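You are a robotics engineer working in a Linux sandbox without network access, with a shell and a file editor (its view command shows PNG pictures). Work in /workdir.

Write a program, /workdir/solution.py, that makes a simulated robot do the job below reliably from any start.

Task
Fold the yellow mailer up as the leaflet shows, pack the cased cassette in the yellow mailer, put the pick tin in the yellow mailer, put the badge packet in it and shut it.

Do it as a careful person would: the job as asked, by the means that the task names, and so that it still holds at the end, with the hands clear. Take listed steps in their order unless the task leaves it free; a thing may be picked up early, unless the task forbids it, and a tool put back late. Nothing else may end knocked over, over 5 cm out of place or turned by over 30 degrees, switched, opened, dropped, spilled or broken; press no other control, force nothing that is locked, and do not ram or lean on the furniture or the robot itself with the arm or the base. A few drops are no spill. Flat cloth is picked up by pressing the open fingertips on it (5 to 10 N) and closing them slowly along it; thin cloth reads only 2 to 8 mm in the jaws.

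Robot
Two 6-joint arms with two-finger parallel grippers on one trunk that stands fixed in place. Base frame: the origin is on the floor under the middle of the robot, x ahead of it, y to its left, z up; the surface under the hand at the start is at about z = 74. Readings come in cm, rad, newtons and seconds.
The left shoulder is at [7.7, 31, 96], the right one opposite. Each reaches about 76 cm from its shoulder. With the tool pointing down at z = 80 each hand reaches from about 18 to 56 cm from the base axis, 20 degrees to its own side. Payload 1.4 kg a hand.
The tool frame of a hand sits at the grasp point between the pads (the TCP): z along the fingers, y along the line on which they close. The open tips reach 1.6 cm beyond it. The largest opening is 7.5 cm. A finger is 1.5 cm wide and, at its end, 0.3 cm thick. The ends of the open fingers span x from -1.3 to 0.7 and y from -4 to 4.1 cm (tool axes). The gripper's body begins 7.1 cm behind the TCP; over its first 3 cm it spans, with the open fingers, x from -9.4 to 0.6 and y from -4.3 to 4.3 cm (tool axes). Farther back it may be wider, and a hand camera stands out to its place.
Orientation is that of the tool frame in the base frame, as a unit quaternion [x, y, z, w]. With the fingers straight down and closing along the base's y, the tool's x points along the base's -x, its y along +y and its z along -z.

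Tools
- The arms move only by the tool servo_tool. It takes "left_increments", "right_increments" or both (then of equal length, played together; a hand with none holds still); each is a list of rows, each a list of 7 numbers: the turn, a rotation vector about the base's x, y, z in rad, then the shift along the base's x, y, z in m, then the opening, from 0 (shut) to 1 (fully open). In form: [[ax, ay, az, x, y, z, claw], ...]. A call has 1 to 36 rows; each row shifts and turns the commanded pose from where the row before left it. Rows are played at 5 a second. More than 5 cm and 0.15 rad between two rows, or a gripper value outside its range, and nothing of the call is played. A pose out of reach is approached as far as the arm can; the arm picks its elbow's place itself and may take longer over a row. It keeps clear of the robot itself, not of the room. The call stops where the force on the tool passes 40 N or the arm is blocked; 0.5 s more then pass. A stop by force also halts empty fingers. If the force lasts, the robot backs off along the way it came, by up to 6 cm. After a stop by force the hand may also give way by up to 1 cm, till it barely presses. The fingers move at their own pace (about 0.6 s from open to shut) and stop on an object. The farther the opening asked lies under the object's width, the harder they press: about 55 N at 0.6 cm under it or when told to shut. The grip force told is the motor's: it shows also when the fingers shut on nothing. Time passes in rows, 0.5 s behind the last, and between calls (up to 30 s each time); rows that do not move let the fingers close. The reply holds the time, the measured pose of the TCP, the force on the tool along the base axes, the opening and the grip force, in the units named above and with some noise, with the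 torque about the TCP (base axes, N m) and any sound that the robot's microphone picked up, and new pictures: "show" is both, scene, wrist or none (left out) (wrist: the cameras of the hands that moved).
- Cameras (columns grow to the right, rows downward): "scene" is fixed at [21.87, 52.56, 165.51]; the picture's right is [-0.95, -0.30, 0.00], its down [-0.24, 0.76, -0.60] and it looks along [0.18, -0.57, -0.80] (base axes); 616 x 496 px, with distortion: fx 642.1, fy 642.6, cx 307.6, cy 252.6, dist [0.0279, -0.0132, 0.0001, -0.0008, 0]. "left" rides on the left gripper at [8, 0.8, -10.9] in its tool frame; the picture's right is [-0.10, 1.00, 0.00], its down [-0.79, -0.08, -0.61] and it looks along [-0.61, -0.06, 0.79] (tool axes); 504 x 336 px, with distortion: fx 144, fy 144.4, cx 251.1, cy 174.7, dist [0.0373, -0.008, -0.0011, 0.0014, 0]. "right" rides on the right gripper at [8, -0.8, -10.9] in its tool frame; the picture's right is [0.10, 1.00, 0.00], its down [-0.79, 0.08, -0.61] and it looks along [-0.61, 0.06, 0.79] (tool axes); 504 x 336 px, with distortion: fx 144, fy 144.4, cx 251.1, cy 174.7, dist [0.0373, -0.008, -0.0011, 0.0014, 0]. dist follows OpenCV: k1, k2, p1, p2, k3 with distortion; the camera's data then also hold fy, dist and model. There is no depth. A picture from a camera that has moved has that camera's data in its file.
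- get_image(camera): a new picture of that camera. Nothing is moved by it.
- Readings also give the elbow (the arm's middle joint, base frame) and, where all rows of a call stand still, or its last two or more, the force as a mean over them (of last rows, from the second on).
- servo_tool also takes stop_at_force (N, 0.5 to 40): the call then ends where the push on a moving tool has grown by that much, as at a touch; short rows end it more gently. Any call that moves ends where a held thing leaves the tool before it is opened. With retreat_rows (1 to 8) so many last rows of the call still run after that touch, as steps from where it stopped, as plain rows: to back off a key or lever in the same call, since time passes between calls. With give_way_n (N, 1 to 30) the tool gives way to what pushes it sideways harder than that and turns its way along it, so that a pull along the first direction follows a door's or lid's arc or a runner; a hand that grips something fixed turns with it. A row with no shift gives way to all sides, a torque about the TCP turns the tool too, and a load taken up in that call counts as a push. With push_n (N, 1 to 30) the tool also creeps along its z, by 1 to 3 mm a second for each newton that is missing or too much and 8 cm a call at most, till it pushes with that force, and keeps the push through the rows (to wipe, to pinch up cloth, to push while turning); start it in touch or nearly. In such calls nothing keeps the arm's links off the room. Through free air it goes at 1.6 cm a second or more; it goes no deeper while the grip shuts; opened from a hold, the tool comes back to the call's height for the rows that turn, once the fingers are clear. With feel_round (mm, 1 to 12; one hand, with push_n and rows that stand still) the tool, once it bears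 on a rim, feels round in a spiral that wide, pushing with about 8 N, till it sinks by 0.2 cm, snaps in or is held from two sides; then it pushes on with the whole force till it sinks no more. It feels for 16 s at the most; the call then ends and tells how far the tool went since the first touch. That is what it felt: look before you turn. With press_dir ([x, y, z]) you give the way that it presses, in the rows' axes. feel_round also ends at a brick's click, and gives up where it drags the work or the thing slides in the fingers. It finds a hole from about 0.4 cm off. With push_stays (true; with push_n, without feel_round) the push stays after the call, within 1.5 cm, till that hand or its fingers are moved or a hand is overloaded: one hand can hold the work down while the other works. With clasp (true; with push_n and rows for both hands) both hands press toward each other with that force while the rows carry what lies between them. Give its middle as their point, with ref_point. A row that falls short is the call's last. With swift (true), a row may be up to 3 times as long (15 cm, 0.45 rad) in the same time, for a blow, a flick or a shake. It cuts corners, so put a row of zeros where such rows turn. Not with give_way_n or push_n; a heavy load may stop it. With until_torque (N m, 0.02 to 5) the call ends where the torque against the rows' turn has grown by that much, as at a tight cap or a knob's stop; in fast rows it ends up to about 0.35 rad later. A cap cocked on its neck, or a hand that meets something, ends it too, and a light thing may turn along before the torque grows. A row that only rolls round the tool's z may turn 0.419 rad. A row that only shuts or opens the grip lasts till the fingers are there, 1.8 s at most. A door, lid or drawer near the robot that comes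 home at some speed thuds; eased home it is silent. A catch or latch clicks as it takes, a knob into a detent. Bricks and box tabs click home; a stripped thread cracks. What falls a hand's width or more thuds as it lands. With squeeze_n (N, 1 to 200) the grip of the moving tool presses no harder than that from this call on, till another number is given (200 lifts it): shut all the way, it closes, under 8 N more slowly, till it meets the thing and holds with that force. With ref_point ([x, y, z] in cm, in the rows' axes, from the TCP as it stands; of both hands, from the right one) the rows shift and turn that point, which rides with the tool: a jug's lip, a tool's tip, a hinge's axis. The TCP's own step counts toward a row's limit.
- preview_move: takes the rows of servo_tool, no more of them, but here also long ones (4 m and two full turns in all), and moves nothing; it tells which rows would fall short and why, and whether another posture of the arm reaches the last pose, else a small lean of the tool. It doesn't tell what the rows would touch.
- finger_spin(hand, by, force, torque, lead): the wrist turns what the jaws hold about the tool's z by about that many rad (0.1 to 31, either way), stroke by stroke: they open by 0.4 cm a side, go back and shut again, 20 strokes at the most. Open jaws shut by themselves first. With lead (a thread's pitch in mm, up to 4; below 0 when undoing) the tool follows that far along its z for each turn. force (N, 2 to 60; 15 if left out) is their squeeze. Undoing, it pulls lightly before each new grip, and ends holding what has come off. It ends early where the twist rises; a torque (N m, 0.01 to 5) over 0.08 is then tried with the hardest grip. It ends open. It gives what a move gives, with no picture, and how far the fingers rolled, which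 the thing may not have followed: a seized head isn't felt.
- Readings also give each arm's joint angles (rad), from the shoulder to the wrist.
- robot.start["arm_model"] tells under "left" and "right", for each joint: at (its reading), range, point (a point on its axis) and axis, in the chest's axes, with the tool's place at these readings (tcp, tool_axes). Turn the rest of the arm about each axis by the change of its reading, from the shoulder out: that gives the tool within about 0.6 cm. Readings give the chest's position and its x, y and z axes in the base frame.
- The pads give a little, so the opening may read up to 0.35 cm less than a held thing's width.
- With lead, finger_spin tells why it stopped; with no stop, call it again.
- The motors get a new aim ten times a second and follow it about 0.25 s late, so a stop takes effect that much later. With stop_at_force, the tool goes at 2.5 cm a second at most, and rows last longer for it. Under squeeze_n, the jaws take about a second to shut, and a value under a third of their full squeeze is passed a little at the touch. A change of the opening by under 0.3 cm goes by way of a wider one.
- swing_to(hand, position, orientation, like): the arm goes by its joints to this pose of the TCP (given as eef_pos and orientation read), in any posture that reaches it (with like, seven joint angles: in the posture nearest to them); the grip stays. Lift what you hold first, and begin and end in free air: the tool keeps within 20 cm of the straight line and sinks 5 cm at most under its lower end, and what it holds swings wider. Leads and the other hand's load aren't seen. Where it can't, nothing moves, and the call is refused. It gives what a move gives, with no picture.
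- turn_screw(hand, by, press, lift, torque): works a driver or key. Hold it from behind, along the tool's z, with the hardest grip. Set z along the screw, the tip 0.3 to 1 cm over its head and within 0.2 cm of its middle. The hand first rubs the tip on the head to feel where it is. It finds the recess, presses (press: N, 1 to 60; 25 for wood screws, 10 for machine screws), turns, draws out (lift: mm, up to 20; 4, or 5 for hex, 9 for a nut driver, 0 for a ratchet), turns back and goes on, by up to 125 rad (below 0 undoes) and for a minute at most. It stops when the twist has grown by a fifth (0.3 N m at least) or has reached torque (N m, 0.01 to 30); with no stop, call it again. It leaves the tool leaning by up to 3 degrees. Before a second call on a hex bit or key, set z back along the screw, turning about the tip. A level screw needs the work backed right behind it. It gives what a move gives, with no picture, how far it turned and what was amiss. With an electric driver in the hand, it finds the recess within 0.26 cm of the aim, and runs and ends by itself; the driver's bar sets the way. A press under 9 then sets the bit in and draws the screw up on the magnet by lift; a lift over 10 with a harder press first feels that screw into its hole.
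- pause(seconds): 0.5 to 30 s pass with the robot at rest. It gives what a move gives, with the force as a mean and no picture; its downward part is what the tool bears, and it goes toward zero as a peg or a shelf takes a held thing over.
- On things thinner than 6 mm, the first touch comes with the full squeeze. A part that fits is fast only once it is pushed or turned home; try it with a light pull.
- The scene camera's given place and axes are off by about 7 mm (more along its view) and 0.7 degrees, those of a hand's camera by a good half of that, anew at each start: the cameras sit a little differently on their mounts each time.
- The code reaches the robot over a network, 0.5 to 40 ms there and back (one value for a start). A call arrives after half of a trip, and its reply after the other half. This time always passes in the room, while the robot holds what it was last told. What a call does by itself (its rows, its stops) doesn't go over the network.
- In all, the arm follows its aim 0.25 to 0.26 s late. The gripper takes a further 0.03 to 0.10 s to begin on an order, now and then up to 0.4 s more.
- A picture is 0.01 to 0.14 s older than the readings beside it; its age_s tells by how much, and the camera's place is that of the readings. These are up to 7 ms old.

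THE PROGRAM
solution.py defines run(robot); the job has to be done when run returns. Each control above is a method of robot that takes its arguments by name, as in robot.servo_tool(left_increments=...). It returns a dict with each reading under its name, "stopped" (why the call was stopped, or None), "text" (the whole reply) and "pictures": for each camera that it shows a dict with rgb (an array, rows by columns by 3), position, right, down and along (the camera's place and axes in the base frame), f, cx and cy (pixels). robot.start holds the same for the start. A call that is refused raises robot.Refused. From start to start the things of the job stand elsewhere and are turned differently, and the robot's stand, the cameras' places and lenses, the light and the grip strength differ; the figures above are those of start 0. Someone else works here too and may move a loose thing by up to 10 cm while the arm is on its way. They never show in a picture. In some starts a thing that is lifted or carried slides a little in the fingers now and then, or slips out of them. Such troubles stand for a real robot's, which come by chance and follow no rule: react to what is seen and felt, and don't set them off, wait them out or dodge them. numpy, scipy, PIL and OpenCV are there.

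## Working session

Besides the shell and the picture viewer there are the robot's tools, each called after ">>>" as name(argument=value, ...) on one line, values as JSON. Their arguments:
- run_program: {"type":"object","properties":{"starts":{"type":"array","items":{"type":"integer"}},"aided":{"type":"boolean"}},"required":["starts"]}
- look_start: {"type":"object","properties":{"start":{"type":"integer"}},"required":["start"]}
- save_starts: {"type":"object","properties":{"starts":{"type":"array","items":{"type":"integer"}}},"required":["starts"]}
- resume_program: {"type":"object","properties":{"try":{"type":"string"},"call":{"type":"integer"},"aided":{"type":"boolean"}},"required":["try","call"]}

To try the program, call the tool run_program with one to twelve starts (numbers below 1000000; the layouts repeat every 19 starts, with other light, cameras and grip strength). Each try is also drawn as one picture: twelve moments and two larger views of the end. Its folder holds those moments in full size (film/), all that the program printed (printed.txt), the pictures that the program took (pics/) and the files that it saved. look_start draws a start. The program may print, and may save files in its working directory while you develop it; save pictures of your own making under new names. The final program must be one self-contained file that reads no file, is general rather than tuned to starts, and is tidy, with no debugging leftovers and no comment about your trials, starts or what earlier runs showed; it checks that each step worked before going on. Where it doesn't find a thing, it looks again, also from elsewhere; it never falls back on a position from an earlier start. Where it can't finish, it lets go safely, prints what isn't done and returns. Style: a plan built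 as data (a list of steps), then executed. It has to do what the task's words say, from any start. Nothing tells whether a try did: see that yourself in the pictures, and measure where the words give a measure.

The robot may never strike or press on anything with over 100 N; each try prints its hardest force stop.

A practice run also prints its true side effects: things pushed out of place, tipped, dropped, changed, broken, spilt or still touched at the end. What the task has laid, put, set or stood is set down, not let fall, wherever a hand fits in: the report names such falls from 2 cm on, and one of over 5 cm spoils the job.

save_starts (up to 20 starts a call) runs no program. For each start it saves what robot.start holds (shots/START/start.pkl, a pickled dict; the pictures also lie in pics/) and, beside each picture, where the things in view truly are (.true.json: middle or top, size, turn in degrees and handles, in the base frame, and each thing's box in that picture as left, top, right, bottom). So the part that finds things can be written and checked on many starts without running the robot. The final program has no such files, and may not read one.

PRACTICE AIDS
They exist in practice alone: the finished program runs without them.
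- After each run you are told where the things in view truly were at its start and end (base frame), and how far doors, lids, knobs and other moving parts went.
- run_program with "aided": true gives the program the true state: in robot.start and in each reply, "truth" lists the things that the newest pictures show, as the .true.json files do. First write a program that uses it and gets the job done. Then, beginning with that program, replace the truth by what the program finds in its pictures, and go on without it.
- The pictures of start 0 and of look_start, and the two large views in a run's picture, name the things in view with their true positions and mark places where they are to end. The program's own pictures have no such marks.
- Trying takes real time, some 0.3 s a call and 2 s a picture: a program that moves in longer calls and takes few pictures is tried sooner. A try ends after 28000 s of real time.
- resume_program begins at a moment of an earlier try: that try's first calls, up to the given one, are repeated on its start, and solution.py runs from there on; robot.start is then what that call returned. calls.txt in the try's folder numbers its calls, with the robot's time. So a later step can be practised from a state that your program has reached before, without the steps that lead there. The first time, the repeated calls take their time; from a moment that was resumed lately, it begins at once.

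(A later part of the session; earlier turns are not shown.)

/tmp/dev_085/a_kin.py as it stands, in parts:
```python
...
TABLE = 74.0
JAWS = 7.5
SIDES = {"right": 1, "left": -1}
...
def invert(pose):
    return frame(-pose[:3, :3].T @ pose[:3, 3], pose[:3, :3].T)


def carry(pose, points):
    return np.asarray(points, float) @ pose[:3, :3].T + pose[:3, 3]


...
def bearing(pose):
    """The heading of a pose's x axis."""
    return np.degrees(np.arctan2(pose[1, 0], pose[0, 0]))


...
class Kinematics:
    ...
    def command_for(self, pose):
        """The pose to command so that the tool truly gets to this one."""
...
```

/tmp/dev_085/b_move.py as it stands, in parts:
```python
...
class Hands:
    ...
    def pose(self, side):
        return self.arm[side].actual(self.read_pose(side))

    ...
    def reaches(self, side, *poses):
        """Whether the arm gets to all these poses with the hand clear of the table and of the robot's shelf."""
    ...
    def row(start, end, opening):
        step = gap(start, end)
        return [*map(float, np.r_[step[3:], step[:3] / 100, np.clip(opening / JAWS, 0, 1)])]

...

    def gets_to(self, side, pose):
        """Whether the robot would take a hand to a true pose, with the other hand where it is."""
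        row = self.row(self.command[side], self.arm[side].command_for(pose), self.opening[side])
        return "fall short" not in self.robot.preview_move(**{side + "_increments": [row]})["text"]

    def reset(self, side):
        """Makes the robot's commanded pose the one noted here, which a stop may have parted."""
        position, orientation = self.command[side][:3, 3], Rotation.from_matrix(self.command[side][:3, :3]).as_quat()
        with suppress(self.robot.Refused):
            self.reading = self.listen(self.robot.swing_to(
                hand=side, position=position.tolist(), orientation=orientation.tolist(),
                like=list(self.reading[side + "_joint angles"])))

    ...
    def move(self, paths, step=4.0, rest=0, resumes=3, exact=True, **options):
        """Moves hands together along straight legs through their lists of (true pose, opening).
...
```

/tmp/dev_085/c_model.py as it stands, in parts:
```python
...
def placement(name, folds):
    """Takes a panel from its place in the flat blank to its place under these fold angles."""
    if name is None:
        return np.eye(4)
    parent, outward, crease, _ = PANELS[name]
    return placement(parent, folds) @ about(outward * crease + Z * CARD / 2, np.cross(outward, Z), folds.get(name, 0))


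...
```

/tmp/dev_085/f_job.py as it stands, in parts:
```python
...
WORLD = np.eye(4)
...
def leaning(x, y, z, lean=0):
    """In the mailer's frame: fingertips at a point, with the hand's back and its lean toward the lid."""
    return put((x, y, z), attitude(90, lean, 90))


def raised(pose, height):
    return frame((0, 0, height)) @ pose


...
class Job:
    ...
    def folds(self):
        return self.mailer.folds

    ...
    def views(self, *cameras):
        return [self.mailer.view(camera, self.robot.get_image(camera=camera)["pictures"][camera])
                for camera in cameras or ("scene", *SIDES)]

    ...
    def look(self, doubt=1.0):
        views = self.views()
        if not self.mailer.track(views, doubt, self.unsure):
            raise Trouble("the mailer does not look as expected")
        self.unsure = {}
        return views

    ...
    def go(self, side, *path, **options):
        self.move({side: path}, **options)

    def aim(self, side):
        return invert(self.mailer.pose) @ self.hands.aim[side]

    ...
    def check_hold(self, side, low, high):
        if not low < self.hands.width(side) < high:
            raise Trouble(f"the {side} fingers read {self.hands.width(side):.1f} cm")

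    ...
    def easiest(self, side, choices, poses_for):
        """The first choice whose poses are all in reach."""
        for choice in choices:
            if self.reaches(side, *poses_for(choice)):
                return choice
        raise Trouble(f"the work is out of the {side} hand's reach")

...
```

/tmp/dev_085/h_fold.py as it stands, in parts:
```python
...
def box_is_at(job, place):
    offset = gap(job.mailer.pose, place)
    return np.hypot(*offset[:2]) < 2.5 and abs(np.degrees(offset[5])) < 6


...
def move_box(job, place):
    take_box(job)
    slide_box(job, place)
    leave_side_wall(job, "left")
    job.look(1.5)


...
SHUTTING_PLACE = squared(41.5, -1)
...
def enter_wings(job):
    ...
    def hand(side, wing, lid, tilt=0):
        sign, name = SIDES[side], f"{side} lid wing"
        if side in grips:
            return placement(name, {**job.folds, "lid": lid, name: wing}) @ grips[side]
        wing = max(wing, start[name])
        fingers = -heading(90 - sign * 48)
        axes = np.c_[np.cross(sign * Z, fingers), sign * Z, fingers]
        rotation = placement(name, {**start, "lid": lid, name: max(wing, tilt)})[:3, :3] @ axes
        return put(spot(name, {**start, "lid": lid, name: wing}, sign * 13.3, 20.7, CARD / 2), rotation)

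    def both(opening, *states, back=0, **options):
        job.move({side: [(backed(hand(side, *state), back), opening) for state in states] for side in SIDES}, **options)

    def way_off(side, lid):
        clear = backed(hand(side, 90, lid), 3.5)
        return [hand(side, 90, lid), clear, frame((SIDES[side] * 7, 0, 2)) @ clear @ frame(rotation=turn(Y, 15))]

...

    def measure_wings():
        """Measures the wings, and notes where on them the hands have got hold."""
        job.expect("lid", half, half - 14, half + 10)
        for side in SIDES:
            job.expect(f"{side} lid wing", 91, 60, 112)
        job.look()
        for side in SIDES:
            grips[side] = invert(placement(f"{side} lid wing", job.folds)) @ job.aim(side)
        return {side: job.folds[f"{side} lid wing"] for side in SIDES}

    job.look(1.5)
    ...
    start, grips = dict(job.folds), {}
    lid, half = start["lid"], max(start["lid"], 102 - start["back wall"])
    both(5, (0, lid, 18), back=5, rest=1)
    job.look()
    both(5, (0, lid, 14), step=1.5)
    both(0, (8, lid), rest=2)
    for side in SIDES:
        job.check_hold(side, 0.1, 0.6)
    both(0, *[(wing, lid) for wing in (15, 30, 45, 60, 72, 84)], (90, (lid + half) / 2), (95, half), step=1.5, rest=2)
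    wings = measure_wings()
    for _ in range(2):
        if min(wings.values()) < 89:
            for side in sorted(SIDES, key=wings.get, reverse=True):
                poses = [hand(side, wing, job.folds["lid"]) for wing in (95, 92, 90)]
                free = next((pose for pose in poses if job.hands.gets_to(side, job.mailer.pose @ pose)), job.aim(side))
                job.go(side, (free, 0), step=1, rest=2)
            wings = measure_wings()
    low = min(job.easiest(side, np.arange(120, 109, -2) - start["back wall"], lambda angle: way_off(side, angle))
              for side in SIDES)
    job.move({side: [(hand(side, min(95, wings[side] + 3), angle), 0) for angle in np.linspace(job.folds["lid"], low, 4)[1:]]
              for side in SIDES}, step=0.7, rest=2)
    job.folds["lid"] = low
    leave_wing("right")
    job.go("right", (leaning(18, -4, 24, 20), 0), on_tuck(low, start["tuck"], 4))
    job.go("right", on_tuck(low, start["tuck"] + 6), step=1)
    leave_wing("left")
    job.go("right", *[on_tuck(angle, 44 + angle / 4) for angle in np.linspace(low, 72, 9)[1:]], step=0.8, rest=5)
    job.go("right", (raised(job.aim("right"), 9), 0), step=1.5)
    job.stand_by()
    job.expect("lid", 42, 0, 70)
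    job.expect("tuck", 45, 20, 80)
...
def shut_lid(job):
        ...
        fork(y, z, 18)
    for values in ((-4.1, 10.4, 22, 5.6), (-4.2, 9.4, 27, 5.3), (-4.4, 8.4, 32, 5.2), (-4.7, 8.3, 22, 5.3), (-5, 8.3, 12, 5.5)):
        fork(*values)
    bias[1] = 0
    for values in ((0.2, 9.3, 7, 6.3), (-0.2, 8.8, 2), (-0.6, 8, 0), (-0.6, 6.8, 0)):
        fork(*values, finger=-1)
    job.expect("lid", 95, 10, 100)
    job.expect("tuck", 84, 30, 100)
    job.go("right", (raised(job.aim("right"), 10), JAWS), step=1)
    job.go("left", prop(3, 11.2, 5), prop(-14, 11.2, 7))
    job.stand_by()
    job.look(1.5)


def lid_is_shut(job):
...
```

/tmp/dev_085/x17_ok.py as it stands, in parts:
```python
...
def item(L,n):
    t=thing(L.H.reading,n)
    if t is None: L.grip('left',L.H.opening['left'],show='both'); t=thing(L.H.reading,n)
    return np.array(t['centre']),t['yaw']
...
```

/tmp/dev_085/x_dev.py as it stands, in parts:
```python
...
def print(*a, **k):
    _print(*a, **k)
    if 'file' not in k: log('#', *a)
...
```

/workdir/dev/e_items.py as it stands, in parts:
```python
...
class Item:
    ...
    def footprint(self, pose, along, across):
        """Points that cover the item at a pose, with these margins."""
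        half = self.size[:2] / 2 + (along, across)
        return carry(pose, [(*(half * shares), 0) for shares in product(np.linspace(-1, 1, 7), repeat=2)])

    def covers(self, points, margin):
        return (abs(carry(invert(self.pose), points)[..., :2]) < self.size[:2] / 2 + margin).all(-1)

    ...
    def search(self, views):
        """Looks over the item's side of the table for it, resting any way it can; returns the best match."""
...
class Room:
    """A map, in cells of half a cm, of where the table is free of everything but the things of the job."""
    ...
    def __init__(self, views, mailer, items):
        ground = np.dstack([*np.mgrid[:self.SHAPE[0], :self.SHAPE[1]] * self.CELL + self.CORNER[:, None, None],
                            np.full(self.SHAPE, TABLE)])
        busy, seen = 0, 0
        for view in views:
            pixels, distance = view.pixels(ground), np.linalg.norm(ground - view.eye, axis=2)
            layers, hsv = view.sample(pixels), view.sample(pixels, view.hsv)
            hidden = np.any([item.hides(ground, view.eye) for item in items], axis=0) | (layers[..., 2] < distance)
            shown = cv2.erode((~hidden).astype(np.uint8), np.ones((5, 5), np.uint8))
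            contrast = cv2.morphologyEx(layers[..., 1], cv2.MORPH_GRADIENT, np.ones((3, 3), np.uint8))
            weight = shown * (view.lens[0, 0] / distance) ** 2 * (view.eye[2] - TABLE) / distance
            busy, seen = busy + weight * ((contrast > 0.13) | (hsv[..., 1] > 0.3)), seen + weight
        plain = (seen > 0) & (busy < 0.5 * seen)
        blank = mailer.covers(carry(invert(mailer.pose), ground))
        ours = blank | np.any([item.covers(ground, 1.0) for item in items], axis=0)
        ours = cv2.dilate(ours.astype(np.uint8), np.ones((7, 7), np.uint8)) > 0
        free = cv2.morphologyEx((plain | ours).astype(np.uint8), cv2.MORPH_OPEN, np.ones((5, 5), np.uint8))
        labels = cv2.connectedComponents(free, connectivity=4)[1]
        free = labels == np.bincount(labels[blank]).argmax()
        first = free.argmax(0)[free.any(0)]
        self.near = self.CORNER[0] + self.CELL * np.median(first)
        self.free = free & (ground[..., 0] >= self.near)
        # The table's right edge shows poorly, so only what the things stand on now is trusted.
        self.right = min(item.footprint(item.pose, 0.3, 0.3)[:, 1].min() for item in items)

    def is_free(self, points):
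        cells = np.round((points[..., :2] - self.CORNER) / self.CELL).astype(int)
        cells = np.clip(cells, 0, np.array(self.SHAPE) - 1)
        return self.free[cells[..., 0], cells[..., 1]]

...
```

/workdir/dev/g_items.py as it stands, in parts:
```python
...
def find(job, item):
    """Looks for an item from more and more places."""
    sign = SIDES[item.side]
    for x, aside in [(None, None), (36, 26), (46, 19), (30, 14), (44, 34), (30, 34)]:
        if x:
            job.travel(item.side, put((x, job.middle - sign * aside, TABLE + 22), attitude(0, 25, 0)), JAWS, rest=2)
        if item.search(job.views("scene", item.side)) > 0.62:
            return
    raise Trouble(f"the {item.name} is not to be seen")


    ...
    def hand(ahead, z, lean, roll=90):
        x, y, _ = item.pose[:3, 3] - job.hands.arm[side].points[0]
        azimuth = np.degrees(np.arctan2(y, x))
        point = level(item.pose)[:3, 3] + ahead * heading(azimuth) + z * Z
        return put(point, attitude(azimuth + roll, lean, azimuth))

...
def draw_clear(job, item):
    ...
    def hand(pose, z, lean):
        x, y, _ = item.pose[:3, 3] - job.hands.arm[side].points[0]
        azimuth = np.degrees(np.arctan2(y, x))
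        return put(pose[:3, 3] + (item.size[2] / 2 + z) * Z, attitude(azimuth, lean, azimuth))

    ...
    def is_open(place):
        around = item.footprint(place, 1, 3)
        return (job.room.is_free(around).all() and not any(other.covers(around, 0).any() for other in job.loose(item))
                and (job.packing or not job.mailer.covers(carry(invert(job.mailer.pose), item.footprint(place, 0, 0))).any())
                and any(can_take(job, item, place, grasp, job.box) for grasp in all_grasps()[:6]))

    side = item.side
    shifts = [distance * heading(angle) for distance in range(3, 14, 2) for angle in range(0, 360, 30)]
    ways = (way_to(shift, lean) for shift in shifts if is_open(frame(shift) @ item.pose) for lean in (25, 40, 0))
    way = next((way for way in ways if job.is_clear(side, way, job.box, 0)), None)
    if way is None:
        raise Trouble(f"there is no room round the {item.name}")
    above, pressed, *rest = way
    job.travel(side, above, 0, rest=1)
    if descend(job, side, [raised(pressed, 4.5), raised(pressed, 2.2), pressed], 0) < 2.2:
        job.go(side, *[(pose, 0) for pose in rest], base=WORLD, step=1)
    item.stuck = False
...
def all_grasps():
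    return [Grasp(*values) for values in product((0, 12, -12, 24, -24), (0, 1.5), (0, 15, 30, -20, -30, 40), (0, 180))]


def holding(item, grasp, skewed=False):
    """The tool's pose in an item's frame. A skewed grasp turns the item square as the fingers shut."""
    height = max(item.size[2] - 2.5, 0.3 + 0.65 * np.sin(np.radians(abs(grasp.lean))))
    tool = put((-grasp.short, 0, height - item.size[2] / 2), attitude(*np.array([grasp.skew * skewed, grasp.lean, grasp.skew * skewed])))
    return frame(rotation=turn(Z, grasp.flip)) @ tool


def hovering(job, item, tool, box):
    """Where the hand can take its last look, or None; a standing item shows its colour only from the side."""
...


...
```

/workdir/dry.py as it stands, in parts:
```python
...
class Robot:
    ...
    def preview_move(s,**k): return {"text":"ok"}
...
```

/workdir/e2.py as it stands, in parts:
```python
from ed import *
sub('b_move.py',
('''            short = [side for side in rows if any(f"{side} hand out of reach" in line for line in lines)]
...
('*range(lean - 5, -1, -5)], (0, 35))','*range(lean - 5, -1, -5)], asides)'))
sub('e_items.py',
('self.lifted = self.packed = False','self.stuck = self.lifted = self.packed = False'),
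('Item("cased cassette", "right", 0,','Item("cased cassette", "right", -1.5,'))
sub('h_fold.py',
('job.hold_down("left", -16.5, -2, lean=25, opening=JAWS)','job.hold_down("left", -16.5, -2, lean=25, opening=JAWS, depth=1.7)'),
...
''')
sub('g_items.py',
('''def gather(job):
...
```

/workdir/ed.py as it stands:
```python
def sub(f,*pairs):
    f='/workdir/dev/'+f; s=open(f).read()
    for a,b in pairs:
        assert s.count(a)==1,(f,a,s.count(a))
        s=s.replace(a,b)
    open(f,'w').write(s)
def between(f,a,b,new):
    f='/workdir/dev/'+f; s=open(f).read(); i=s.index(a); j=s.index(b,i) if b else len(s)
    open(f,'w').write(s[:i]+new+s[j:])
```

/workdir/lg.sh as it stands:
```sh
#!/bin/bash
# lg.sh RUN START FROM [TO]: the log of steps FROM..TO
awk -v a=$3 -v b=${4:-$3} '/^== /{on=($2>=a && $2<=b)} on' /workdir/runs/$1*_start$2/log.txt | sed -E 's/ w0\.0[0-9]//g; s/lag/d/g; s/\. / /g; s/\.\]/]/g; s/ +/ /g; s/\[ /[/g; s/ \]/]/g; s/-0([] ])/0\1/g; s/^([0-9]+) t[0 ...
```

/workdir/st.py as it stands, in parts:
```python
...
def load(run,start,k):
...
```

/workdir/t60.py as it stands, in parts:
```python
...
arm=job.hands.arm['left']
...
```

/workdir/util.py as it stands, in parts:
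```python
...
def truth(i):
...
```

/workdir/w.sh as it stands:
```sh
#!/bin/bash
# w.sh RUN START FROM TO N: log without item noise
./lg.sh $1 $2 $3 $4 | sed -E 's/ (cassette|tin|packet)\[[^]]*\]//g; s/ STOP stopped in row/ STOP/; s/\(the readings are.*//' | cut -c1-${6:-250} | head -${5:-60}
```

```bash
cd /workdir; python3 - <<'E'
exec(open('/workdir/ed.py').read())
sub('g_items.py',("""    for x, aside in [(None, None), (36, 26), (46, 19), (30, 14), (44, 34), (30, 34)]:
""","""    for looks, (x, aside) in enumerate([(None, None), (36, 26), (44, 34), (46, 19), (30, 34), (30, 14)]):
"""),("""        if item.search(job.views("scene", item.side)) > 0.62:
            return
    raise""","""        if item.search(job.views("scene", item.side)) > 0.63 - 0.025 * looks:
            return
    raise"""))
E
cat > t72.py <<'E'
from st import *
job=load('085',150,1)
print('near',job.room.near,'right',job.room.right, job.mailer.pose[:3,3], bearing(job.mailer.pose))
for i in job.items.values(): print(i.name,i.pose[:3,3],bearing(i.pose),job.truth[i.name]['centre'],job.truth[i.name]['yaw'])
it=job.items['pick tin']
print('free', job.room.is_free(it.footprint(it.pose,-2,1.3)).reshape(7,7)*1)
for g in all_grasps():
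    tool=it.pose@holding(it,g,True)
    r=(job.hands.reaches('left',tool),job.hands.reaches('left',raised(tool,9)),hovering(job,it,tool,None) is not None)
    if all(r): print(g)
im=np.dstack([job.room.free*255]*3).astype(np.uint8)
ground=np.dstack([*np.mgrid[:160,:240]*0.5+Room.CORNER[:,None,None],np.full((160,240),TABLE)])
im[job.mailer.covers(carry(invert(job.mailer.pose),ground))]=(0,200,220)
for i in job.items.values(): im[i.covers(ground,0)]=(0,0,255)
im=cv2.resize(im[::-1,::-1],None,fx=4,fy=4,interpolation=0)
s=cv2.imread(sorted(glob.glob('runs/085_start150/pics/*scene.png'))[0]); s=cv2.resize(s,(795,640))
cv2.imwrite('v.png',np.hstack([im,s]))
E
python3 t72.py
```

```text
near 18.5 right -41.79071204809024 [27.5 -7.4 74. ] -106.62498519450192
cased cassette [ 32.3 -39.9  77.5] 7.757743316496484 [32.8, -40.0, 77.4] 11.0
pick tin [20.1 12.3 74.8] 17.784504731285892 [20.7, 12.5, 74.8] 18.0
badge packet [32.7 25.1 74.8] 137.98521534220646 [33.2, 25.3, 74.8] -42.0
free [[1 1 1 1 0 0 0]
 [1 1 1 1 1 1 0]
 [1 1 1 1 1 1 1]
 [1 1 1 1 1 1 1]
 [1 1 1 1 1 1 1]
 [1 1 1 1 1 1 1]
 [1 1 1 1 1 1 1]]
Grasp(skew=0, short=0, lean=-30, flip=0)
Grasp(skew=0, short=1.5, lean=-30, flip=0)
Grasp(skew=12, short=0, lean=-30, flip=0)
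Grasp(skew=12, short=1.5, lean=-30, flip=0)
Grasp(skew=-12, short=0, lean=-30, flip=0)
Grasp(skew=-12, short=1.5, lean=-30, flip=0)
Grasp(skew=24, short=0, lean=-30, flip=0)
Grasp(skew=-24, short=0, lean=-30, flip=0)
Grasp(skew=-24, short=1.5, lean=-30, flip=0)
```

View /workdir/v.png

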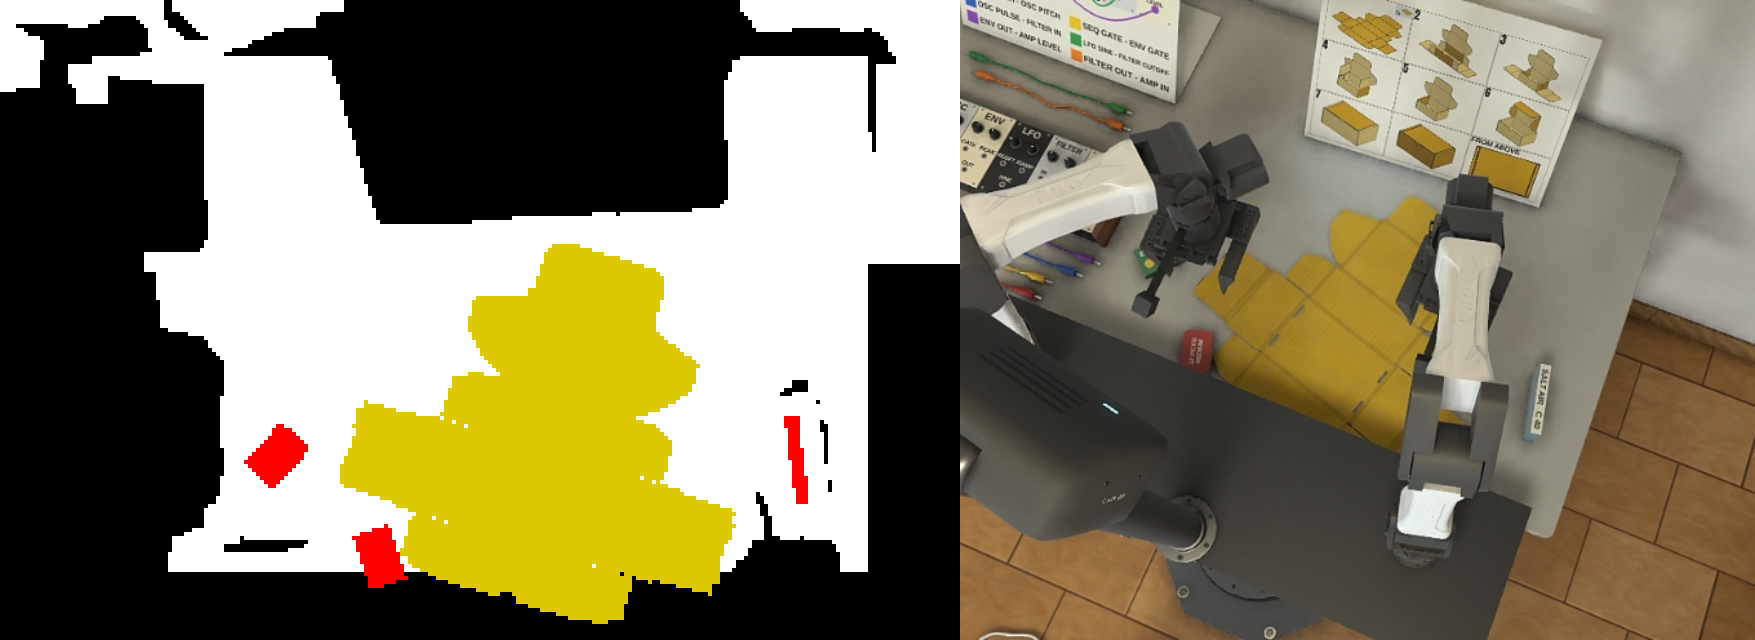

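```bash
cd /workdir; python3 - <<'E'
exec(open('/workdir/ed.py').read())
sub('e_items.py',("""        self.near = self.CORNER[0] + self.CELL * np.median(first)
        self.free = free & (ground[..., 0] >= self.near)
        # The table's right edge shows poorly, so only what the things stand on now is trusted.
        self.right = min(item.footprint(item.pose, 0.3, 0.3)[:, 1].min() for item in items)
""","""        # The table's right edge shows poorly and its near edge may be hidden, so what the things stand on is trusted.
        nearest, self.right, _ = np.vstack([item.footprint(item.pose, 0.3, 0.3) for item in items]).min(0)
        self.near = min(nearest, self.CORNER[0] + self.CELL * np.median(first))
        self.free = free & (ground[..., 0] >= self.near)
"""))
sub('g_items.py',("for lean in (25, 40, 0))","for lean in (25, 40, 0, -28))"))
between('b_move.py','    def gets_to(','    def reset(','''    def gets_along(self, paths):
        """Whether the robot would take the hands along paths, as given to move, without the arms meeting."""
        rows = {}
        for side, path in paths.items():
            commands = [self.command[side], *[self.arm[side].command_for(pose) for pose, _ in path]]
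            rows[side + "_increments"] = [self.row(a, b, self.opening[side]) for a, b in zip(commands, commands[1:])]
        return "fall short" not in self.robot.preview_move(**rows)["text"]

''')
sub('h_fold.py',("""            grips[side] = invert(placement(f"{side} lid wing", job.folds)) @ job.aim(side)
        return {side: job.folds[f"{side} lid wing"] for side in SIDES}
""","""            grips[side] = invert(job.mailer.pose @ placement(f"{side} lid wing", job.folds)) @ job.hands.pose(side)
        return min(job.folds[f"{side} lid wing"] for side in SIDES)

    def fold_in(lids):
        \"\"\"Takes the lid through these angles with the wings folded as far as the two wrists have room for.\"\"\"
        for wing in (93, 91.5, 90, 88.5, 87):
            paths = {side: [(job.mailer.pose @ hand(side, wing, angle), 0) for angle in lids] for side in SIDES}
            if job.hands.gets_along(paths):
                break
        job.move(paths, WORLD, step=0.7, rest=2)
"""),("(84)], (90","(84)], (90") if 0 else ("""(15, 30, 45, 60, 72, 84)], (90, (lid + half) / 2), (95, half), step=1.5, rest=2)
    wings = measure_wings()
    for _ in range(2):
        if min(wings.values()) < 89:
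            for side in sorted(SIDES, key=wings.get, reverse=True):
                poses = [hand(side, wing, job.folds["lid"]) for wing in (95, 92, 90)]
                free = next((pose for pose in poses if job.hands.gets_to(side, job.mailer.pose @ pose)), job.aim(side))
                job.go(side, (free, 0), step=1, rest=2)
            wings = measure_wings()
""","""(15, 30, 45, 60, 72, 82)], (87, (lid + half) / 2), (90, half), step=1.5, rest=2)
    for _ in range(3):
        if measure_wings() > 87:
            break
        fold_in([job.folds["lid"]])
"""),("""    job.move({side: [(hand(side, min(95, wings[side] + 3), angle), 0) for angle in np.linspace(job.folds["lid"], low, 4)[1:]]
              for side in SIDES}, step=0.7, rest=2)
""","""    fold_in(np.linspace(job.folds["lid"], low, 5))
"""),
("""    job.go("right", (raised(job.aim("right"), 10), JAWS), step=1)
""","""    job.go("right", (raised(job.aim("right"), 10), JAWS), step=1)
    job.go("right", (leaning(0, -3.5, 12, 15), 0))
    for z in (8, 7, 6, 5, 4, 3):
        job.go("right", (leaning(0, -3.5, z, 15), 0), step=1)
    job.go("right", (leaning(0, -3.5, 12, 15), 0), step=1.5)
"""))
E
grep -n gets_to dev/*.py dry.py; ./mk.sh dev 085_start142 22
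```

```text
085_start142 call 462
```

>>> resume_program(try="085_start142", call=462, aided=true)

```text
start 142: the program ran to its end; ended at 828 s after 148 calls; force stops 0; side effects: none; picture: runs/086_start142/film.png
truly, at the start (base frame, cm): yellow mailer middle [39.5, -17.7, 74.1], turned -100.0 degrees; cased cassette middle [36.0, -46.9, 77.4], turned 4.0 degrees; yellow mailer inside top [39.9, -17.7, 74.3], turned -100.0 degrees; pick tin middle [51.8, 9.9, 74.8], turned 173.0 degrees; badge packet middle [41.9, 17.4, 74.8], turned 154.0 degrees; yellow mailer left front ear middle [32.1, -4.6, 74.1], turned to -0.0 degrees (shut 90.0, open 0.0); yellow mailer right front ear middle [28.2, -27.6, 74.1], turned to -0.0 degrees (shut 90.0, open 0.0); yellow mailer right outer wall middle [37.3, -30.5, 74.1], turned to -0.0 degrees (shut 90.0, open 0.0); yellow mailer front wall middle [30.1, -16.1, 74.1], turned to -0.0 degrees (shut 90.0, open 0.0); yellow mailer left wall top middle [42.3, -0.9, 74.1], turned to 0.0 degrees (shut 90.0, open 0.0); yellow mailer left inner wall middle [43.0, 2.9, 74.1], turned to 0.0 degrees (shut 90.0, open 0.0); yellow mailer right wall top middle [36.6, -34.4, 74.1], turned to 0.0 degrees (shut 90.0, open 0.0); yellow mailer left outer wall middle [41.6, -4.9, 74.1], turned to -0.0 degrees (shut 90.0, open 0.0); yellow mailer right inner wall middle [36.0, -38.3, 74.1], turned to 0.0 degrees (shut 90.0, open 0.0); yellow mailer right back ear middle [46.8, -30.7, 74.1], turned to 0.0 degrees (shut 90.0, open 0.0); yellow mailer back wall middle [48.9, -19.3, 74.1], turned to -0.0 degrees (shut 90.0, open 0.0)
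truly, at the end (base frame, cm): yellow mailer middle [44.1, -0.2, 74.1], turned -94.0 degrees; cased cassette middle [47.6, 1.1, 77.7], turned 84.0 degrees; yellow mailer inside top [44.5, -0.2, 74.3], turned -94.0 degrees; pick tin middle [57.7, 21.5, 74.8], turned 93.0 degrees; badge packet middle [43.0, 2.5, 75.1], turned 175.0 degrees; yellow mailer left lid wing middle [48.0, 9.4, 86.6], turned to 52.3 degrees (shut 90.0, open 0.0); yellow mailer left wall top middle [44.7, 8.8, 81.4], turned to 93.9 degrees (shut 90.0, open 0.0); yellow mailer left front ear middle [41.2, 9.0, 77.8], turned to 89.5 degrees (shut 90.0, open 0.0); yellow mailer right lid wing middle [46.8, -10.3, 86.6], turned to 50.8 degrees (shut 90.0, open 0.0); yellow mailer left outer wall middle [44.7, 9.1, 77.8], turned to 89.6 degrees (shut 90.0, open 0.0); yellow mailer right wall top middle [43.5, -9.2, 81.5], turned to 90.0 degrees (shut 90.0, open 0.0); yellow mailer left inner wall middle [44.6, 8.4, 77.8], turned to 85.5 degrees (shut 90.0, open 0.0); yellow mailer right front ear middle [40.0, -9.0, 77.8], turned to 89.5 degrees (shut 90.0, open 0.0); yellow mailer tuck flap middle [45.5, -0.3, 94.3], turned to 48.6 degrees (shut 90.0, open 0.0); yellow mailer right outer wall middle [43.4, -9.6, 77.8], turned to 89.6 degrees (shut 90.0, open 0.0); purple plug middle [38.4, 31.1, 74.6], turned 0.0 degrees
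truly, parts that move: yellow mailer left front ear turns from 90 (shut) to 0 (open) degrees: -0 at the start, -19.6 to 167.9 on the way, 89.5 at the end; yellow mailer right front ear turns from 90 (shut) to 0 (open) degrees: -0 at the start, -19.6 to 161.5 on the way, 89.5 at the end; yellow mailer right outer wall turns from 90 (shut) to 0 (open) degrees: -0 at the start, -1.7 to 90.4 on the way, 89.6 at the end; yellow mailer front wall turns from 90 (shut) to 0 (open) degrees: -0 at the start, -0 to 143.6 on the way, 85.8 at the end; yellow mailer left wall top turns from 90 (shut) to 0 (open) degrees: 0 at the start, 0 to 98.8 on the way, 93.9 at the end; yellow mailer left inner wall turns from 90 (shut) to 0 (open) degrees: 0 at the start, -0.1 to 119.4 on the way, 85.5 at the end; yellow mailer right wall top turns from 90 (shut) to 0 (open) degrees: 0 at the start, -0.3 to 98.4 on the way, 90 at the end; yellow mailer left outer wall turns from 90 (shut) to 0 (open) degrees: -0 at the start, -0.1 to 90.4 on the way, 89.6 at the end
Not yet done: fold the lid's wings in.
Not yet done: fold the lid's wings in.
Not yet done: fold the lid's wings in.
Not yet done: fold the lid's wings in.
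Not yet done: fold the lid's wings in.
FAILED at 22 fold the lid's wings in t 827.7
```

```bash
cd /workdir; ./w.sh 086 142 22 23 70 230
```

```text
== 22 fold the lid's wings in call 462 t 630
 LOOK0 pics..3 ok 0.84/916 0.4s M[40.9 -1.3 73.7 -91.3] err[-0.2 -0.2 -0.3] 
466 1993 R[16.8 6.9 18.5] d[0 -0.2 -0.1] F[0 -2 -1] w4.99 L[-16.7 6.9 18.3] d[-0.1 -0.2 0] F[0 -1 0] w4.96 M[41.1 -1.1 74.1 -91 0]
 LOOK1 pics..6 ok 0.90/681 0.4s M[40.8 -1.3 73.8 -91.1] err[-0.3 -0.2 -0.1] 
470 1995 R[13.4 7.8 15.2] d[-0.1 -0.3 -0.3] F[1 1 0] w4.99 L[-13.3 7.7 15.2] d[0 -0.2 -0.2] F[0 1 1] w4.96
471 1996 R[13.3 7.2 15.1] d[-0.1 -0.4 -0.1] F[0 -3 -1] w0.17 L[-13.3 6.8 15] d[0.1 0 0] F[0 -3 0] w0.23 | rlw=8 llw=7
472 1999 R[8.4 0.5 14] d[-0.2 -0.4 -0.3] F[1 1 1] w0.17 L[-8 0.4 13.9] d[-0.1 -0.3 -0.2] F[0 0 1] w0.20 | rlw=90 lid=17 llw=89 M[41.6 -1.3 74.2 -91 0]
 LOOK2 pics..9 ok 0.69/839 1.3s M[40 -1.5 74 -91.9] err[-1.6 -0.2 -0.9] lid=22(17) rlw=95(90) llw=95(89)
 preview every row is in reach
477 2006>1986 R[8.5 -0.4 12] d[-0.1 -0.1 0] F[1 0 1] w0.17 L[-8.3 -0.7 12] d[0 -0.2 0] F[-1 0 1] w0.20
478 2008>1964 R[15.9 -4 14.3] d[0.1 -0.1 0.2] F[-4 0 -3] w2.51 | rlw=84 lid=31
479 1965>1059 R[22.8 -5.6 16.7] d[-0.1 -0.1 0] F[-1 0 0] w3.99
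480 2009 R[2.5 -0.9 22.2] d[0 -0.1 -0.1] F[2 -1 0]
481 2010 R[2.4 -1.7 18.4] d[0.1 -0.3 -0.2] F[-2 3 2] | tuck=59
482 2011>1964 L[-16 -4.4 14.1] d[0.1 -0.1 0.4] F[2 -1 -4] w2.47 | llw=84
483 1965>1059 L[-19.3 -7 16.8] d[0.1 -0.1 0.1] F[0 -3 -2] w3.99
484 2012 R[2.5 -6.1 11.1] d[0 -0.3 -0.5] F[0 0 3] | rlw=49 lid=18 tuck=80
485 2013 R[2.5 -6.3 19.2] d[0 -0.1 0.4] F[1 -1 -3] | llw=50 tuck=45
486 2014>1059 R[22.7 -5.5 16.8] d[0.1 -0.2 -0.1] F[-3 5 2] w4.03 L[-19.3 -7 16.8] d[0.1 -0.1 0] F[0 -1 -1] w3.99
 LOOK3 pics..12 ok 0.82/979 2.1s M[41.4 -1.5 73.9 -91.2] err[-0.4 -0.2 -0.2] lid=16(15) tuck=48(45) rlw=51(49) llw=52(50)
# Not yet done: fold the lid's wings in.
 LOOK4 pics..15 ok 0.82/977 0.5s M[41.4 -1.5 73.8 -91.2] err[-0.4 -0.2 -0.2] 
493 1993 R[13.8 -1.5 17.3] d[0 -0.3 -0.3] F[-1 0 1] w4.96 L[-13.6 -1.9 17.1] d[0 -0.1 -0.1] F[1 -1 1] w5.00
 LOOK5 pics..18 ok 0.80/789 0.4s M[41.4 -1.5 73.9 -91] err[-0.4 -0.2 0] 
497 1995 R[11.4 1.5 14.1] d[0 0.1 0.1] F[1 -3 0] w4.96 L[-11.5 1.4 14] d[0.3 0.1 0.2] F[-2 -4 1] w5.00
498 1996 R[11.5 1.7 14.1] d[-0.1 0 0.1] F[0 -1 0] w0.19 L[-11.4 1.5 14.1] d[0.1 0 0] F[-2 -2 0] w0.19
499 1999 R[8.3 0.3 13.7] d[-0.1 -0.1 0] F[3 0 2] w0.19 L[-8.2 0.2 13.7] d[0 0 0.1] F[-2 0 0] w0.14 | rlw=89 llw=90
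 LOOK6 pics..21 ok 0.69/738 1.4s M[40.5 -1.6 74.1 -92.4] err[-1.4 -0.4 -0.4] lid=21(15) rlw=95(89) llw=100(90)
 preview every row is in reach
504 2006>1986 R[8.4 -0.2 12.3] d[0.1 -0.5 -0.8] F[0 0 4] w0.21 L[-8.7 -0.8 12.4] d[0 -0.5 -0.9] F[0 -2 4] w0.18 | lwt=92 liw=88 llw=83 M[43.2 -1.3 74.7 -91 6]
505 2008>1964 R[16.1 -4.1 13.7] d[0 -0.1 0.2] F[-2 1 -6] w2.51 | rlw=84 lid=28
506 1965>1059 R[22.8 -6.2 16.4] d[0.1 -0.1 0] F[1 -3 -2] w4.00
507 2009 R[2.5 -0.9 22.2] d[0 -0.2 -0.1] F[8 -8 -6]
508 2010 R[2.6 -1.4 18.5] d[-0.1 -0.5 -0.4] F[-3 4 4] | tuck=64
509 2011>1964 L[-16.6 -4.7 13.7] d[0.1 -0.1 0.2] F[1 0 -4] w2.50
510 1965>1059 L[-19.2 -7.9 16.8] d[0.1 -0.1 0] F[-2 -4 -3] w4.01
511 2012 R[2.6 -6.1 10.9] d[-0.1 -0.2 -0.3] F[0 1 2] | rlw=51 lid=19 tuck=77 M[43.1 -1.3 74.1 -92 0]
512 2013 R[2.5 -6.2 19.3] d[0 -0.2 0.4] F[3 -3 -3] | lid=15 llw=51 tuck=45
513 2014>1059 R[22.9 -6 16.4] d[0 -0.2 0] F[-2 4 1] w4.00 L[-19.3 -7.9 16.8] d[0.2 -0.2 0] F[-1 -1 -1] w4.01
 LOOK7 pics..24 ok 0.83/970 2.3s M[42.8 -1.4 73.9 -91.7] err[-0.3 -0.1 0.3] lid=16(15) tuck=48(45) rlw=53(51) llw=51(51)
# Not yet done: fold the lid's wings in.
 LOOK8 pics..27 ok 0.83/969 0.5s M[42.8 -1.4 73.8 -91.7] err[-0.3 -0.1 0.3] 
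520 1993 R[13.7 -1.7 17.1] d[-0.2 -0.3 -0.2] F[1 0 0] w4.99 L[-13.6 -1.8 17.1] d[0.1 -0.2 -0.1] F[0 0 1] w5.00
 LOOK9 pics..30 ok 0.80/802 0.4s M[42.7 -1.5 73.9 -91.6] err[-0.4 -0.2 0.4] 
524 1995 R[11.5 1.3 14] d[-0.2 0.1 0.1] F[1 -3 -1] w4.99 L[-11.5 1.4 13.9] d[0.2 0 0.2] F[-3 -6 1] w5.00
525 1996 R[11.4 1.5 14.1] d[-0.1 0 0.1] F[0 -1 0] w0.19 L[-11.4 1.4 14] d[0.2 0 0.2] F[-1 -2 1] w0.19
526 1999 R[8.3 0.3 13.6] d[-0.2 -0.1 0.1] F[1 0 -1] w0.19 L[-8.2 0.2 13.6] d[0.1 0 0.1] F[-2 -1 0] w0.18 | rlw=88 llw=90
 LOOK10 pics..33 ok 0.69/730 1.5s M[41.8 -1.5 74.1 -93.1] err[-1.5 -0.4 -1.1] lid=20(15) rlw=95(88) llw=99(90)
 preview every row is in reach
531 2006>1986 R[8.4 -0.3 12.3] d[0.1 -0.4 -0.8] F[0 0 4] w0.19 L[-8.7 -0.8 12.3] d[0 -0.5 -0.9] F[0 -2 4] w0.20 | llw=84 M[44.6 -1.2 74.8 -92 6]
532 2008>1964 R[16.2 -4.2 13.7] d[-0.1 -0.1 0.1] F[-3 1 -3] w2.50 | rlw=84 lid=29
533 1965>1059 R[23.1 -7.3 16.3] d[0 -0.1 0] F[2 -5 -3] w4.01
534 2009 R[2.4 -0.9 22.2] d[0.1 -0.1 -0.1] F[6 -6 -4]
535 2010 R[2.6 -1.5 18.5] d[-0.1 -0.5 -0.4] F[0 1 4] | tuck=62
536 2011>1964 L[-16.6 -4.6 13.4] d[0.2 -0.1 0.2] F[-2 -3 -1] w2.49 | llw=79 M[43.2 -1.5 74.1 -99 0]
537 1965>1059 L[-18.9 -9.5 16.5] d[0.1 -0.2 0.1] F[-2 -4 -2] w3.98
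538 2012 R[2.7 -6.2 10.9] d[-0.1 -0.2 -0.3] F[-1 0 2] | rlw=51 lid=20 tuck=89
539 2013 R[2.6 -6.2 19.2] d[-0.1 -0.1 0.4] F[2 -2 -4] | lid=15 llw=52 tuck=48
540 2014>1059 R[23.2 -7.3 16.2] d[-0.1 -0.2 0.1] F[-3 5 3] w4.01 L[-19 -9.5 16.6] d[0.1 -0.2 0] F[0 -1 -1] w3.98
 LOOK11 pics..36 ok 0.83/962 2.3s M[42.9 -1.7 73.8 -99.1] err[-0.3 -0.2 -0.1] lid=15(15) tuck=51(48) rlw=50(51) llw=49(52)
# Not yet done: fold the lid's wings in.
 LOOK12 pics..39 ok 0.83/964 0.5s M[42.9 -1.7 73.8 -99.1] err[-0.3 -0.2 -0.1] 
 LOOK13 pics..42 ok 0.83/965 0.6s M[42.9 -1.7 73.8 -99.1] err[-0.3 -0.2 -0.1] 
550 1883>1751 L[-9.1 -3.9 11.2] d[0.2 -0.3 -0.1] F[-1 -2 3] w3.38
551 1883>1752 L[-9.2 -2.1 5] d[0.3 -0.1 0] F[1 0 0] w3.38
552 1883>1753 L[-9.2 -2.1 5] d[0.3 -0.1 0] F[1 0 -1] w0.87 g57
553 1893>1887 L[-9.1 -4.6 5.1] d[0.2 -0.5 0.2] F[-1 2 0] w0.87 g57 M[42.4 -0.6 74.2 -90 0]
554 1894>1848 L[-9.1 -1.7 4.9] d[0.2 -0.5 0.2] F[0 1 -1] w3.18
555 1894>1849 L[-10.4 -4 11.7] d[0.3 -0.1 0.4] F[1 2 -1] w3.18
556 1850>1059 L[-19.2 -7.2 16.9] d[0.2 -0.2 0.1] F[0 -1 -1] w3.99
```

```bash
cd /workdir; for r in 082 083 084 085; do for d in runs/${r}_start*; do s=${d##*start}; ./lg.sh $r $s 22 22 2>/dev/null | grep -E "LOOK.*lid=.*rlw=(8|9|10)" -B1 | head -2 | sed -E 's/.*\| //; s/ (cassette|tin|packet)\[[^]]*\]//g; s/!.*would meet.*/MEET/; s/LOOK[0-9]+ pics..[0-9]+ ok//; s/[0-9.]+s M\[[^]]*\]//' | tr '\n' ' ' | cut -c1-200; echo " <- $r $s"; done; done 2>/dev/null | grep -v "^ <-"
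```

```text
rlw=90 lid=15 llw=97 M[40.2 -1.1 74.3 -95 1] MEET   0.78/815  err[0.4 0.3 -0.4] lid=15(15) rlw=90(90) llw=98(97) 
rlw=92 llw=94 lid=15 M[40.5 -2 74.2 -94 0] MEET   0.71/777  err[0.3 0.9 0] lid=13(15) rlw=91(92) llw=94(94) 
rlw=93 llw=95 lid=14 MEET   0.73/780  err[-0.3 0.2 0] lid=14(14) rlw=92(93) llw=95(95) 
rlw=91 lid=15 llw=96 M[40.1 -1.4 74.3 -94 1] MEET   0.73/799  err[1 0.4 -0.4] lid=15(15) rlw=91(91) llw=96(96) 
rlw=93 lid=16 llw=95 M[40.7 -1.7 74.3 -92 1] MEET   0.73/784  err[0.6 0.4 0.1] lid=15(16) rlw=93(93) llw=95(95) 
rlw=95 lid=16 llw=94   0.74/768  err[-0.4 0.5 -0.6] lid=16(16) rlw=94(95) llw=93(94) 
rlw=93 lid=17 llw=96 M[40.7 -0.7 74.2 -92 1]   0.71/626  err[-0.8 -0.3 -0.3] lid=21(17) rlw=94(93) llw=97(96) 
rlw=92 llw=96 lid=17   0.73/716  err[-0.1 -0.6 -0.3] lid=17(17) rlw=93(92) llw=98(96) 
rlw=92 lid=17 llw=96   0.73/747  err[-1.2 0.3 -0.2] lid=17(17) rlw=92(92) llw=97(96) 
llw=95 rlw=93 lid=18   0.76/762  err[-1 0.2 0.9] lid=17(18) rlw=91(93) llw=95(95) 
rlw=93 lid=14 llw=94 MEET   0.76/800  err[-0.3 -0.3 -0.3] lid=15(14) rlw=91(93) llw=92(94) 
llw=96 lid=17 rlw=91   0.66/669  err[-2.4 -0.3 -0.5] lid=19(17) rlw=92(91) llw=100(96) 
rlw=95 llw=92 lid=16 M[41.4 -1.4 74.3 -90 1] MEET   0.76/804  err[0.2 -0.1 -0.5] lid=16(16) rlw=93(95) llw=91(92) 
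llw=95 lid=16 rlw=92 MEET   0.77/833  err[-0.5 0.4 -0.5] lid=15(16) rlw=92(92) llw=94(95) 
llw=96 rlw=93 lid=16 MEET   0.76/757  err[-0.2 0.3 0.4] lid=16(16) rlw=92(93) llw=97(96) 
rlw=92 lid=15 llw=95 M[40.9 -1.3 74.2 -93 0] MEET   0.71/830  err[0.5 0.3 -0.5] lid=14(15) rlw=92(92) llw=94(95) 
rlw=88 llw=96 lid=13 M[40.9 -1 74.2 -95 0] MEET   0.70/780  err[-0.1 0.4 -0.2] lid=13(13) rwt=90(81) riw=90(98) rlw=88(88) llw=95(96) 
```

```bash
cd /workdir; python3 - <<'E'
exec(open('/workdir/ed.py').read())
between('h_fold.py','    def measure_wings():','    job.folds["lid"] = low\n','''    def folding(wing):
        states = [*[(angle, lid) for angle in (15, 30, 45, 60, 72, 84)], (wing - 4, (lid + half) / 2),
                  *[(wing, angle) for angle in np.linspace(half, low, 5)]]
        return {side: [(job.mailer.pose @ hand(side, *state), 0) for state in states] for side in SIDES}

    job.look(1.5)
    if not box_is_at(job, SHUTTING_PLACE):
        move_box(job, SHUTTING_PLACE)
    start = dict(job.folds)
    lid, half = start["lid"], max(start["lid"], 102 - start["back wall"])
    both(5, (0, lid, 18), back=5, rest=1)
    job.look()
    both(5, (0, lid, 14), step=1.5)
    both(0, (8, lid), rest=2)
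    for side in SIDES:
        job.check_hold(side, 0.1, 0.6)
    low = min(job.easiest(side, np.arange(120, 109, -2) - start["back wall"], lambda angle: way_off(side, angle))
              for side in SIDES)
    # The wrists all but meet over the box, so the wings go only as far past square as there is room for.
    wing = next((wing for wing in range(95, 89, -1) if job.hands.gets_along(folding(wing))), 89)
    job.move(folding(wing), WORLD, step=1, rest=2)
''')
sub('h_fold.py',("""        if side in grips:
            return placement(name, {**job.folds, "lid": lid, name: wing}) @ grips[side]
""",""))
E
./mk.sh dev 085_start142 22
```

```text
085_start142 call 462
```

>>> resume_program(try="085_start142", call=462, aided=true)

```text
start 142: the program ran to its end; ended at 712 s after 62 calls; force stops 0; side effects: none; picture: runs/087_start142/film.png
truly, at the start (base frame, cm): yellow mailer middle [39.5, -17.7, 74.1], turned -100.0 degrees; cased cassette middle [36.0, -46.9, 77.4], turned 4.0 degrees; yellow mailer inside top [39.9, -17.7, 74.3], turned -100.0 degrees; pick tin middle [51.8, 9.9, 74.8], turned 173.0 degrees; badge packet middle [41.9, 17.4, 74.8], turned 154.0 degrees; yellow mailer left front ear middle [32.1, -4.6, 74.1], turned to -0.0 degrees (shut 90.0, open 0.0); yellow mailer right front ear middle [28.2, -27.6, 74.1], turned to -0.0 degrees (shut 90.0, open 0.0); yellow mailer right outer wall middle [37.3, -30.5, 74.1], turned to -0.0 degrees (shut 90.0, open 0.0); yellow mailer front wall middle [30.1, -16.1, 74.1], turned to -0.0 degrees (shut 90.0, open 0.0); yellow mailer left wall top middle [42.3, -0.9, 74.1], turned to 0.0 degrees (shut 90.0, open 0.0); yellow mailer left inner wall middle [43.0, 2.9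, 74.1], turned to 0.0 degrees (shut 90.0, open 0.0); yellow mailer right wall top middle [36.6, -34.4, 74.1], turned to 0.0 degrees (shut 90.0, open 0.0); yellow mailer left outer wall middle [41.6, -4.9, 74.1], turned to -0.0 degrees (shut 90.0, open 0.0); yellow mailer right inner wall middle [36.0, -38.3, 74.1], turned to 0.0 degrees (shut 90.0, open 0.0); yellow mailer right back ear middle [46.8, -30.7, 74.1], turned to 0.0 degrees (shut 90.0, open 0.0); yellow mailer back wall middle [48.9, -19.3, 74.1], turned to -0.0 degrees (shut 90.0, open 0.0)
truly, at the end (base frame, cm): pick tin middle [57.7, 21.5, 74.8], turned 93.0 degrees; yellow mailer left wall top middle [39.2, 7.3, 81.5], turned to 86.3 degrees (shut 90.0, open 0.0); yellow mailer right wall top middle [39.2, -10.8, 81.5], turned to 89.9 degrees (shut 90.0, open 0.0); yellow mailer left front ear middle [35.7, 7.3, 77.8], turned to 89.5 degrees (shut 90.0, open 0.0); yellow mailer left outer wall middle [39.2, 7.6, 77.8], turned to 89.6 degrees (shut 90.0, open 0.0); yellow mailer left inner wall middle [39.2, 6.9, 77.9], turned to 93.1 degrees (shut 90.0, open 0.0); yellow mailer left lid wing middle [40.1, 6.5, 78.6], turned to 89.2 degrees (shut 90.0, open 0.0); yellow mailer right front ear middle [35.7, -10.8, 77.8], turned to 89.5 degrees (shut 90.0, open 0.0); yellow mailer right outer wall middle [39.2, -11.1, 77.8], turned to 89.6 degrees (shut 90.0, open 0.0); yellow mailer right inner wall middle [39.2, -10.4, 77.9], turned to 89.5 degrees (shut 90.0, open 0.0); yellow mailer right lid wing middle [40.1, -10.0, 78.6], turned to 89.2 degrees (shut 90.0, open 0.0); purple plug middle [38.4, 31.1, 74.6], turned 0.0 degrees; blue plug middle [35.4, 32.7, 74.6], turned 0.0 degrees; yellow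 mailer lid middle [40.0, -1.7, 81.3], turned to 96.5 degrees (shut 90.0, open 0.0); yellow mailer tuck flap middle [34.0, -1.8, 77.9], turned to 82.4 degrees (shut 90.0, open 0.0); yellow mailer front wall middle [33.0, -1.8, 77.8], turned to 85.9 degrees (shut 90.0, open 0.0)
truly, parts that move: yellow mailer left front ear turns from 90 (shut) to 0 (open) degrees: -0 at the start, -0 to 89.5 on the way, 89.5 at the end; yellow mailer right front ear turns from 90 (shut) to 0 (open) degrees: -0 at the start, -0 to 89.5 on the way, 89.5 at the end; yellow mailer right outer wall turns from 90 (shut) to 0 (open) degrees: -0 at the start, -0 to 89.6 on the way, 89.6 at the end; yellow mailer front wall turns from 90 (shut) to 0 (open) degrees: -0 at the start, -0 to 85.9 on the way, 85.9 at the end; yellow mailer left wall top turns from 90 (shut) to 0 (open) degrees: 0 at the start, 0 to 86.4 on the way, 86.3 at the end; yellow mailer left inner wall turns from 90 (shut) to 0 (open) degrees: 0 at the start, 0 to 93.1 on the way, 93.1 at the end; yellow mailer right wall top turns from 90 (shut) to 0 (open) degrees: 0 at the start, 0 to 90 on the way, 89.9 at the end; yellow mailer left outer wall turns from 90 (shut) to 0 (open) degrees: -0 at the start, -0 to 89.6 on the way, 89.6 at the end
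ALL DONE t 711.3
```

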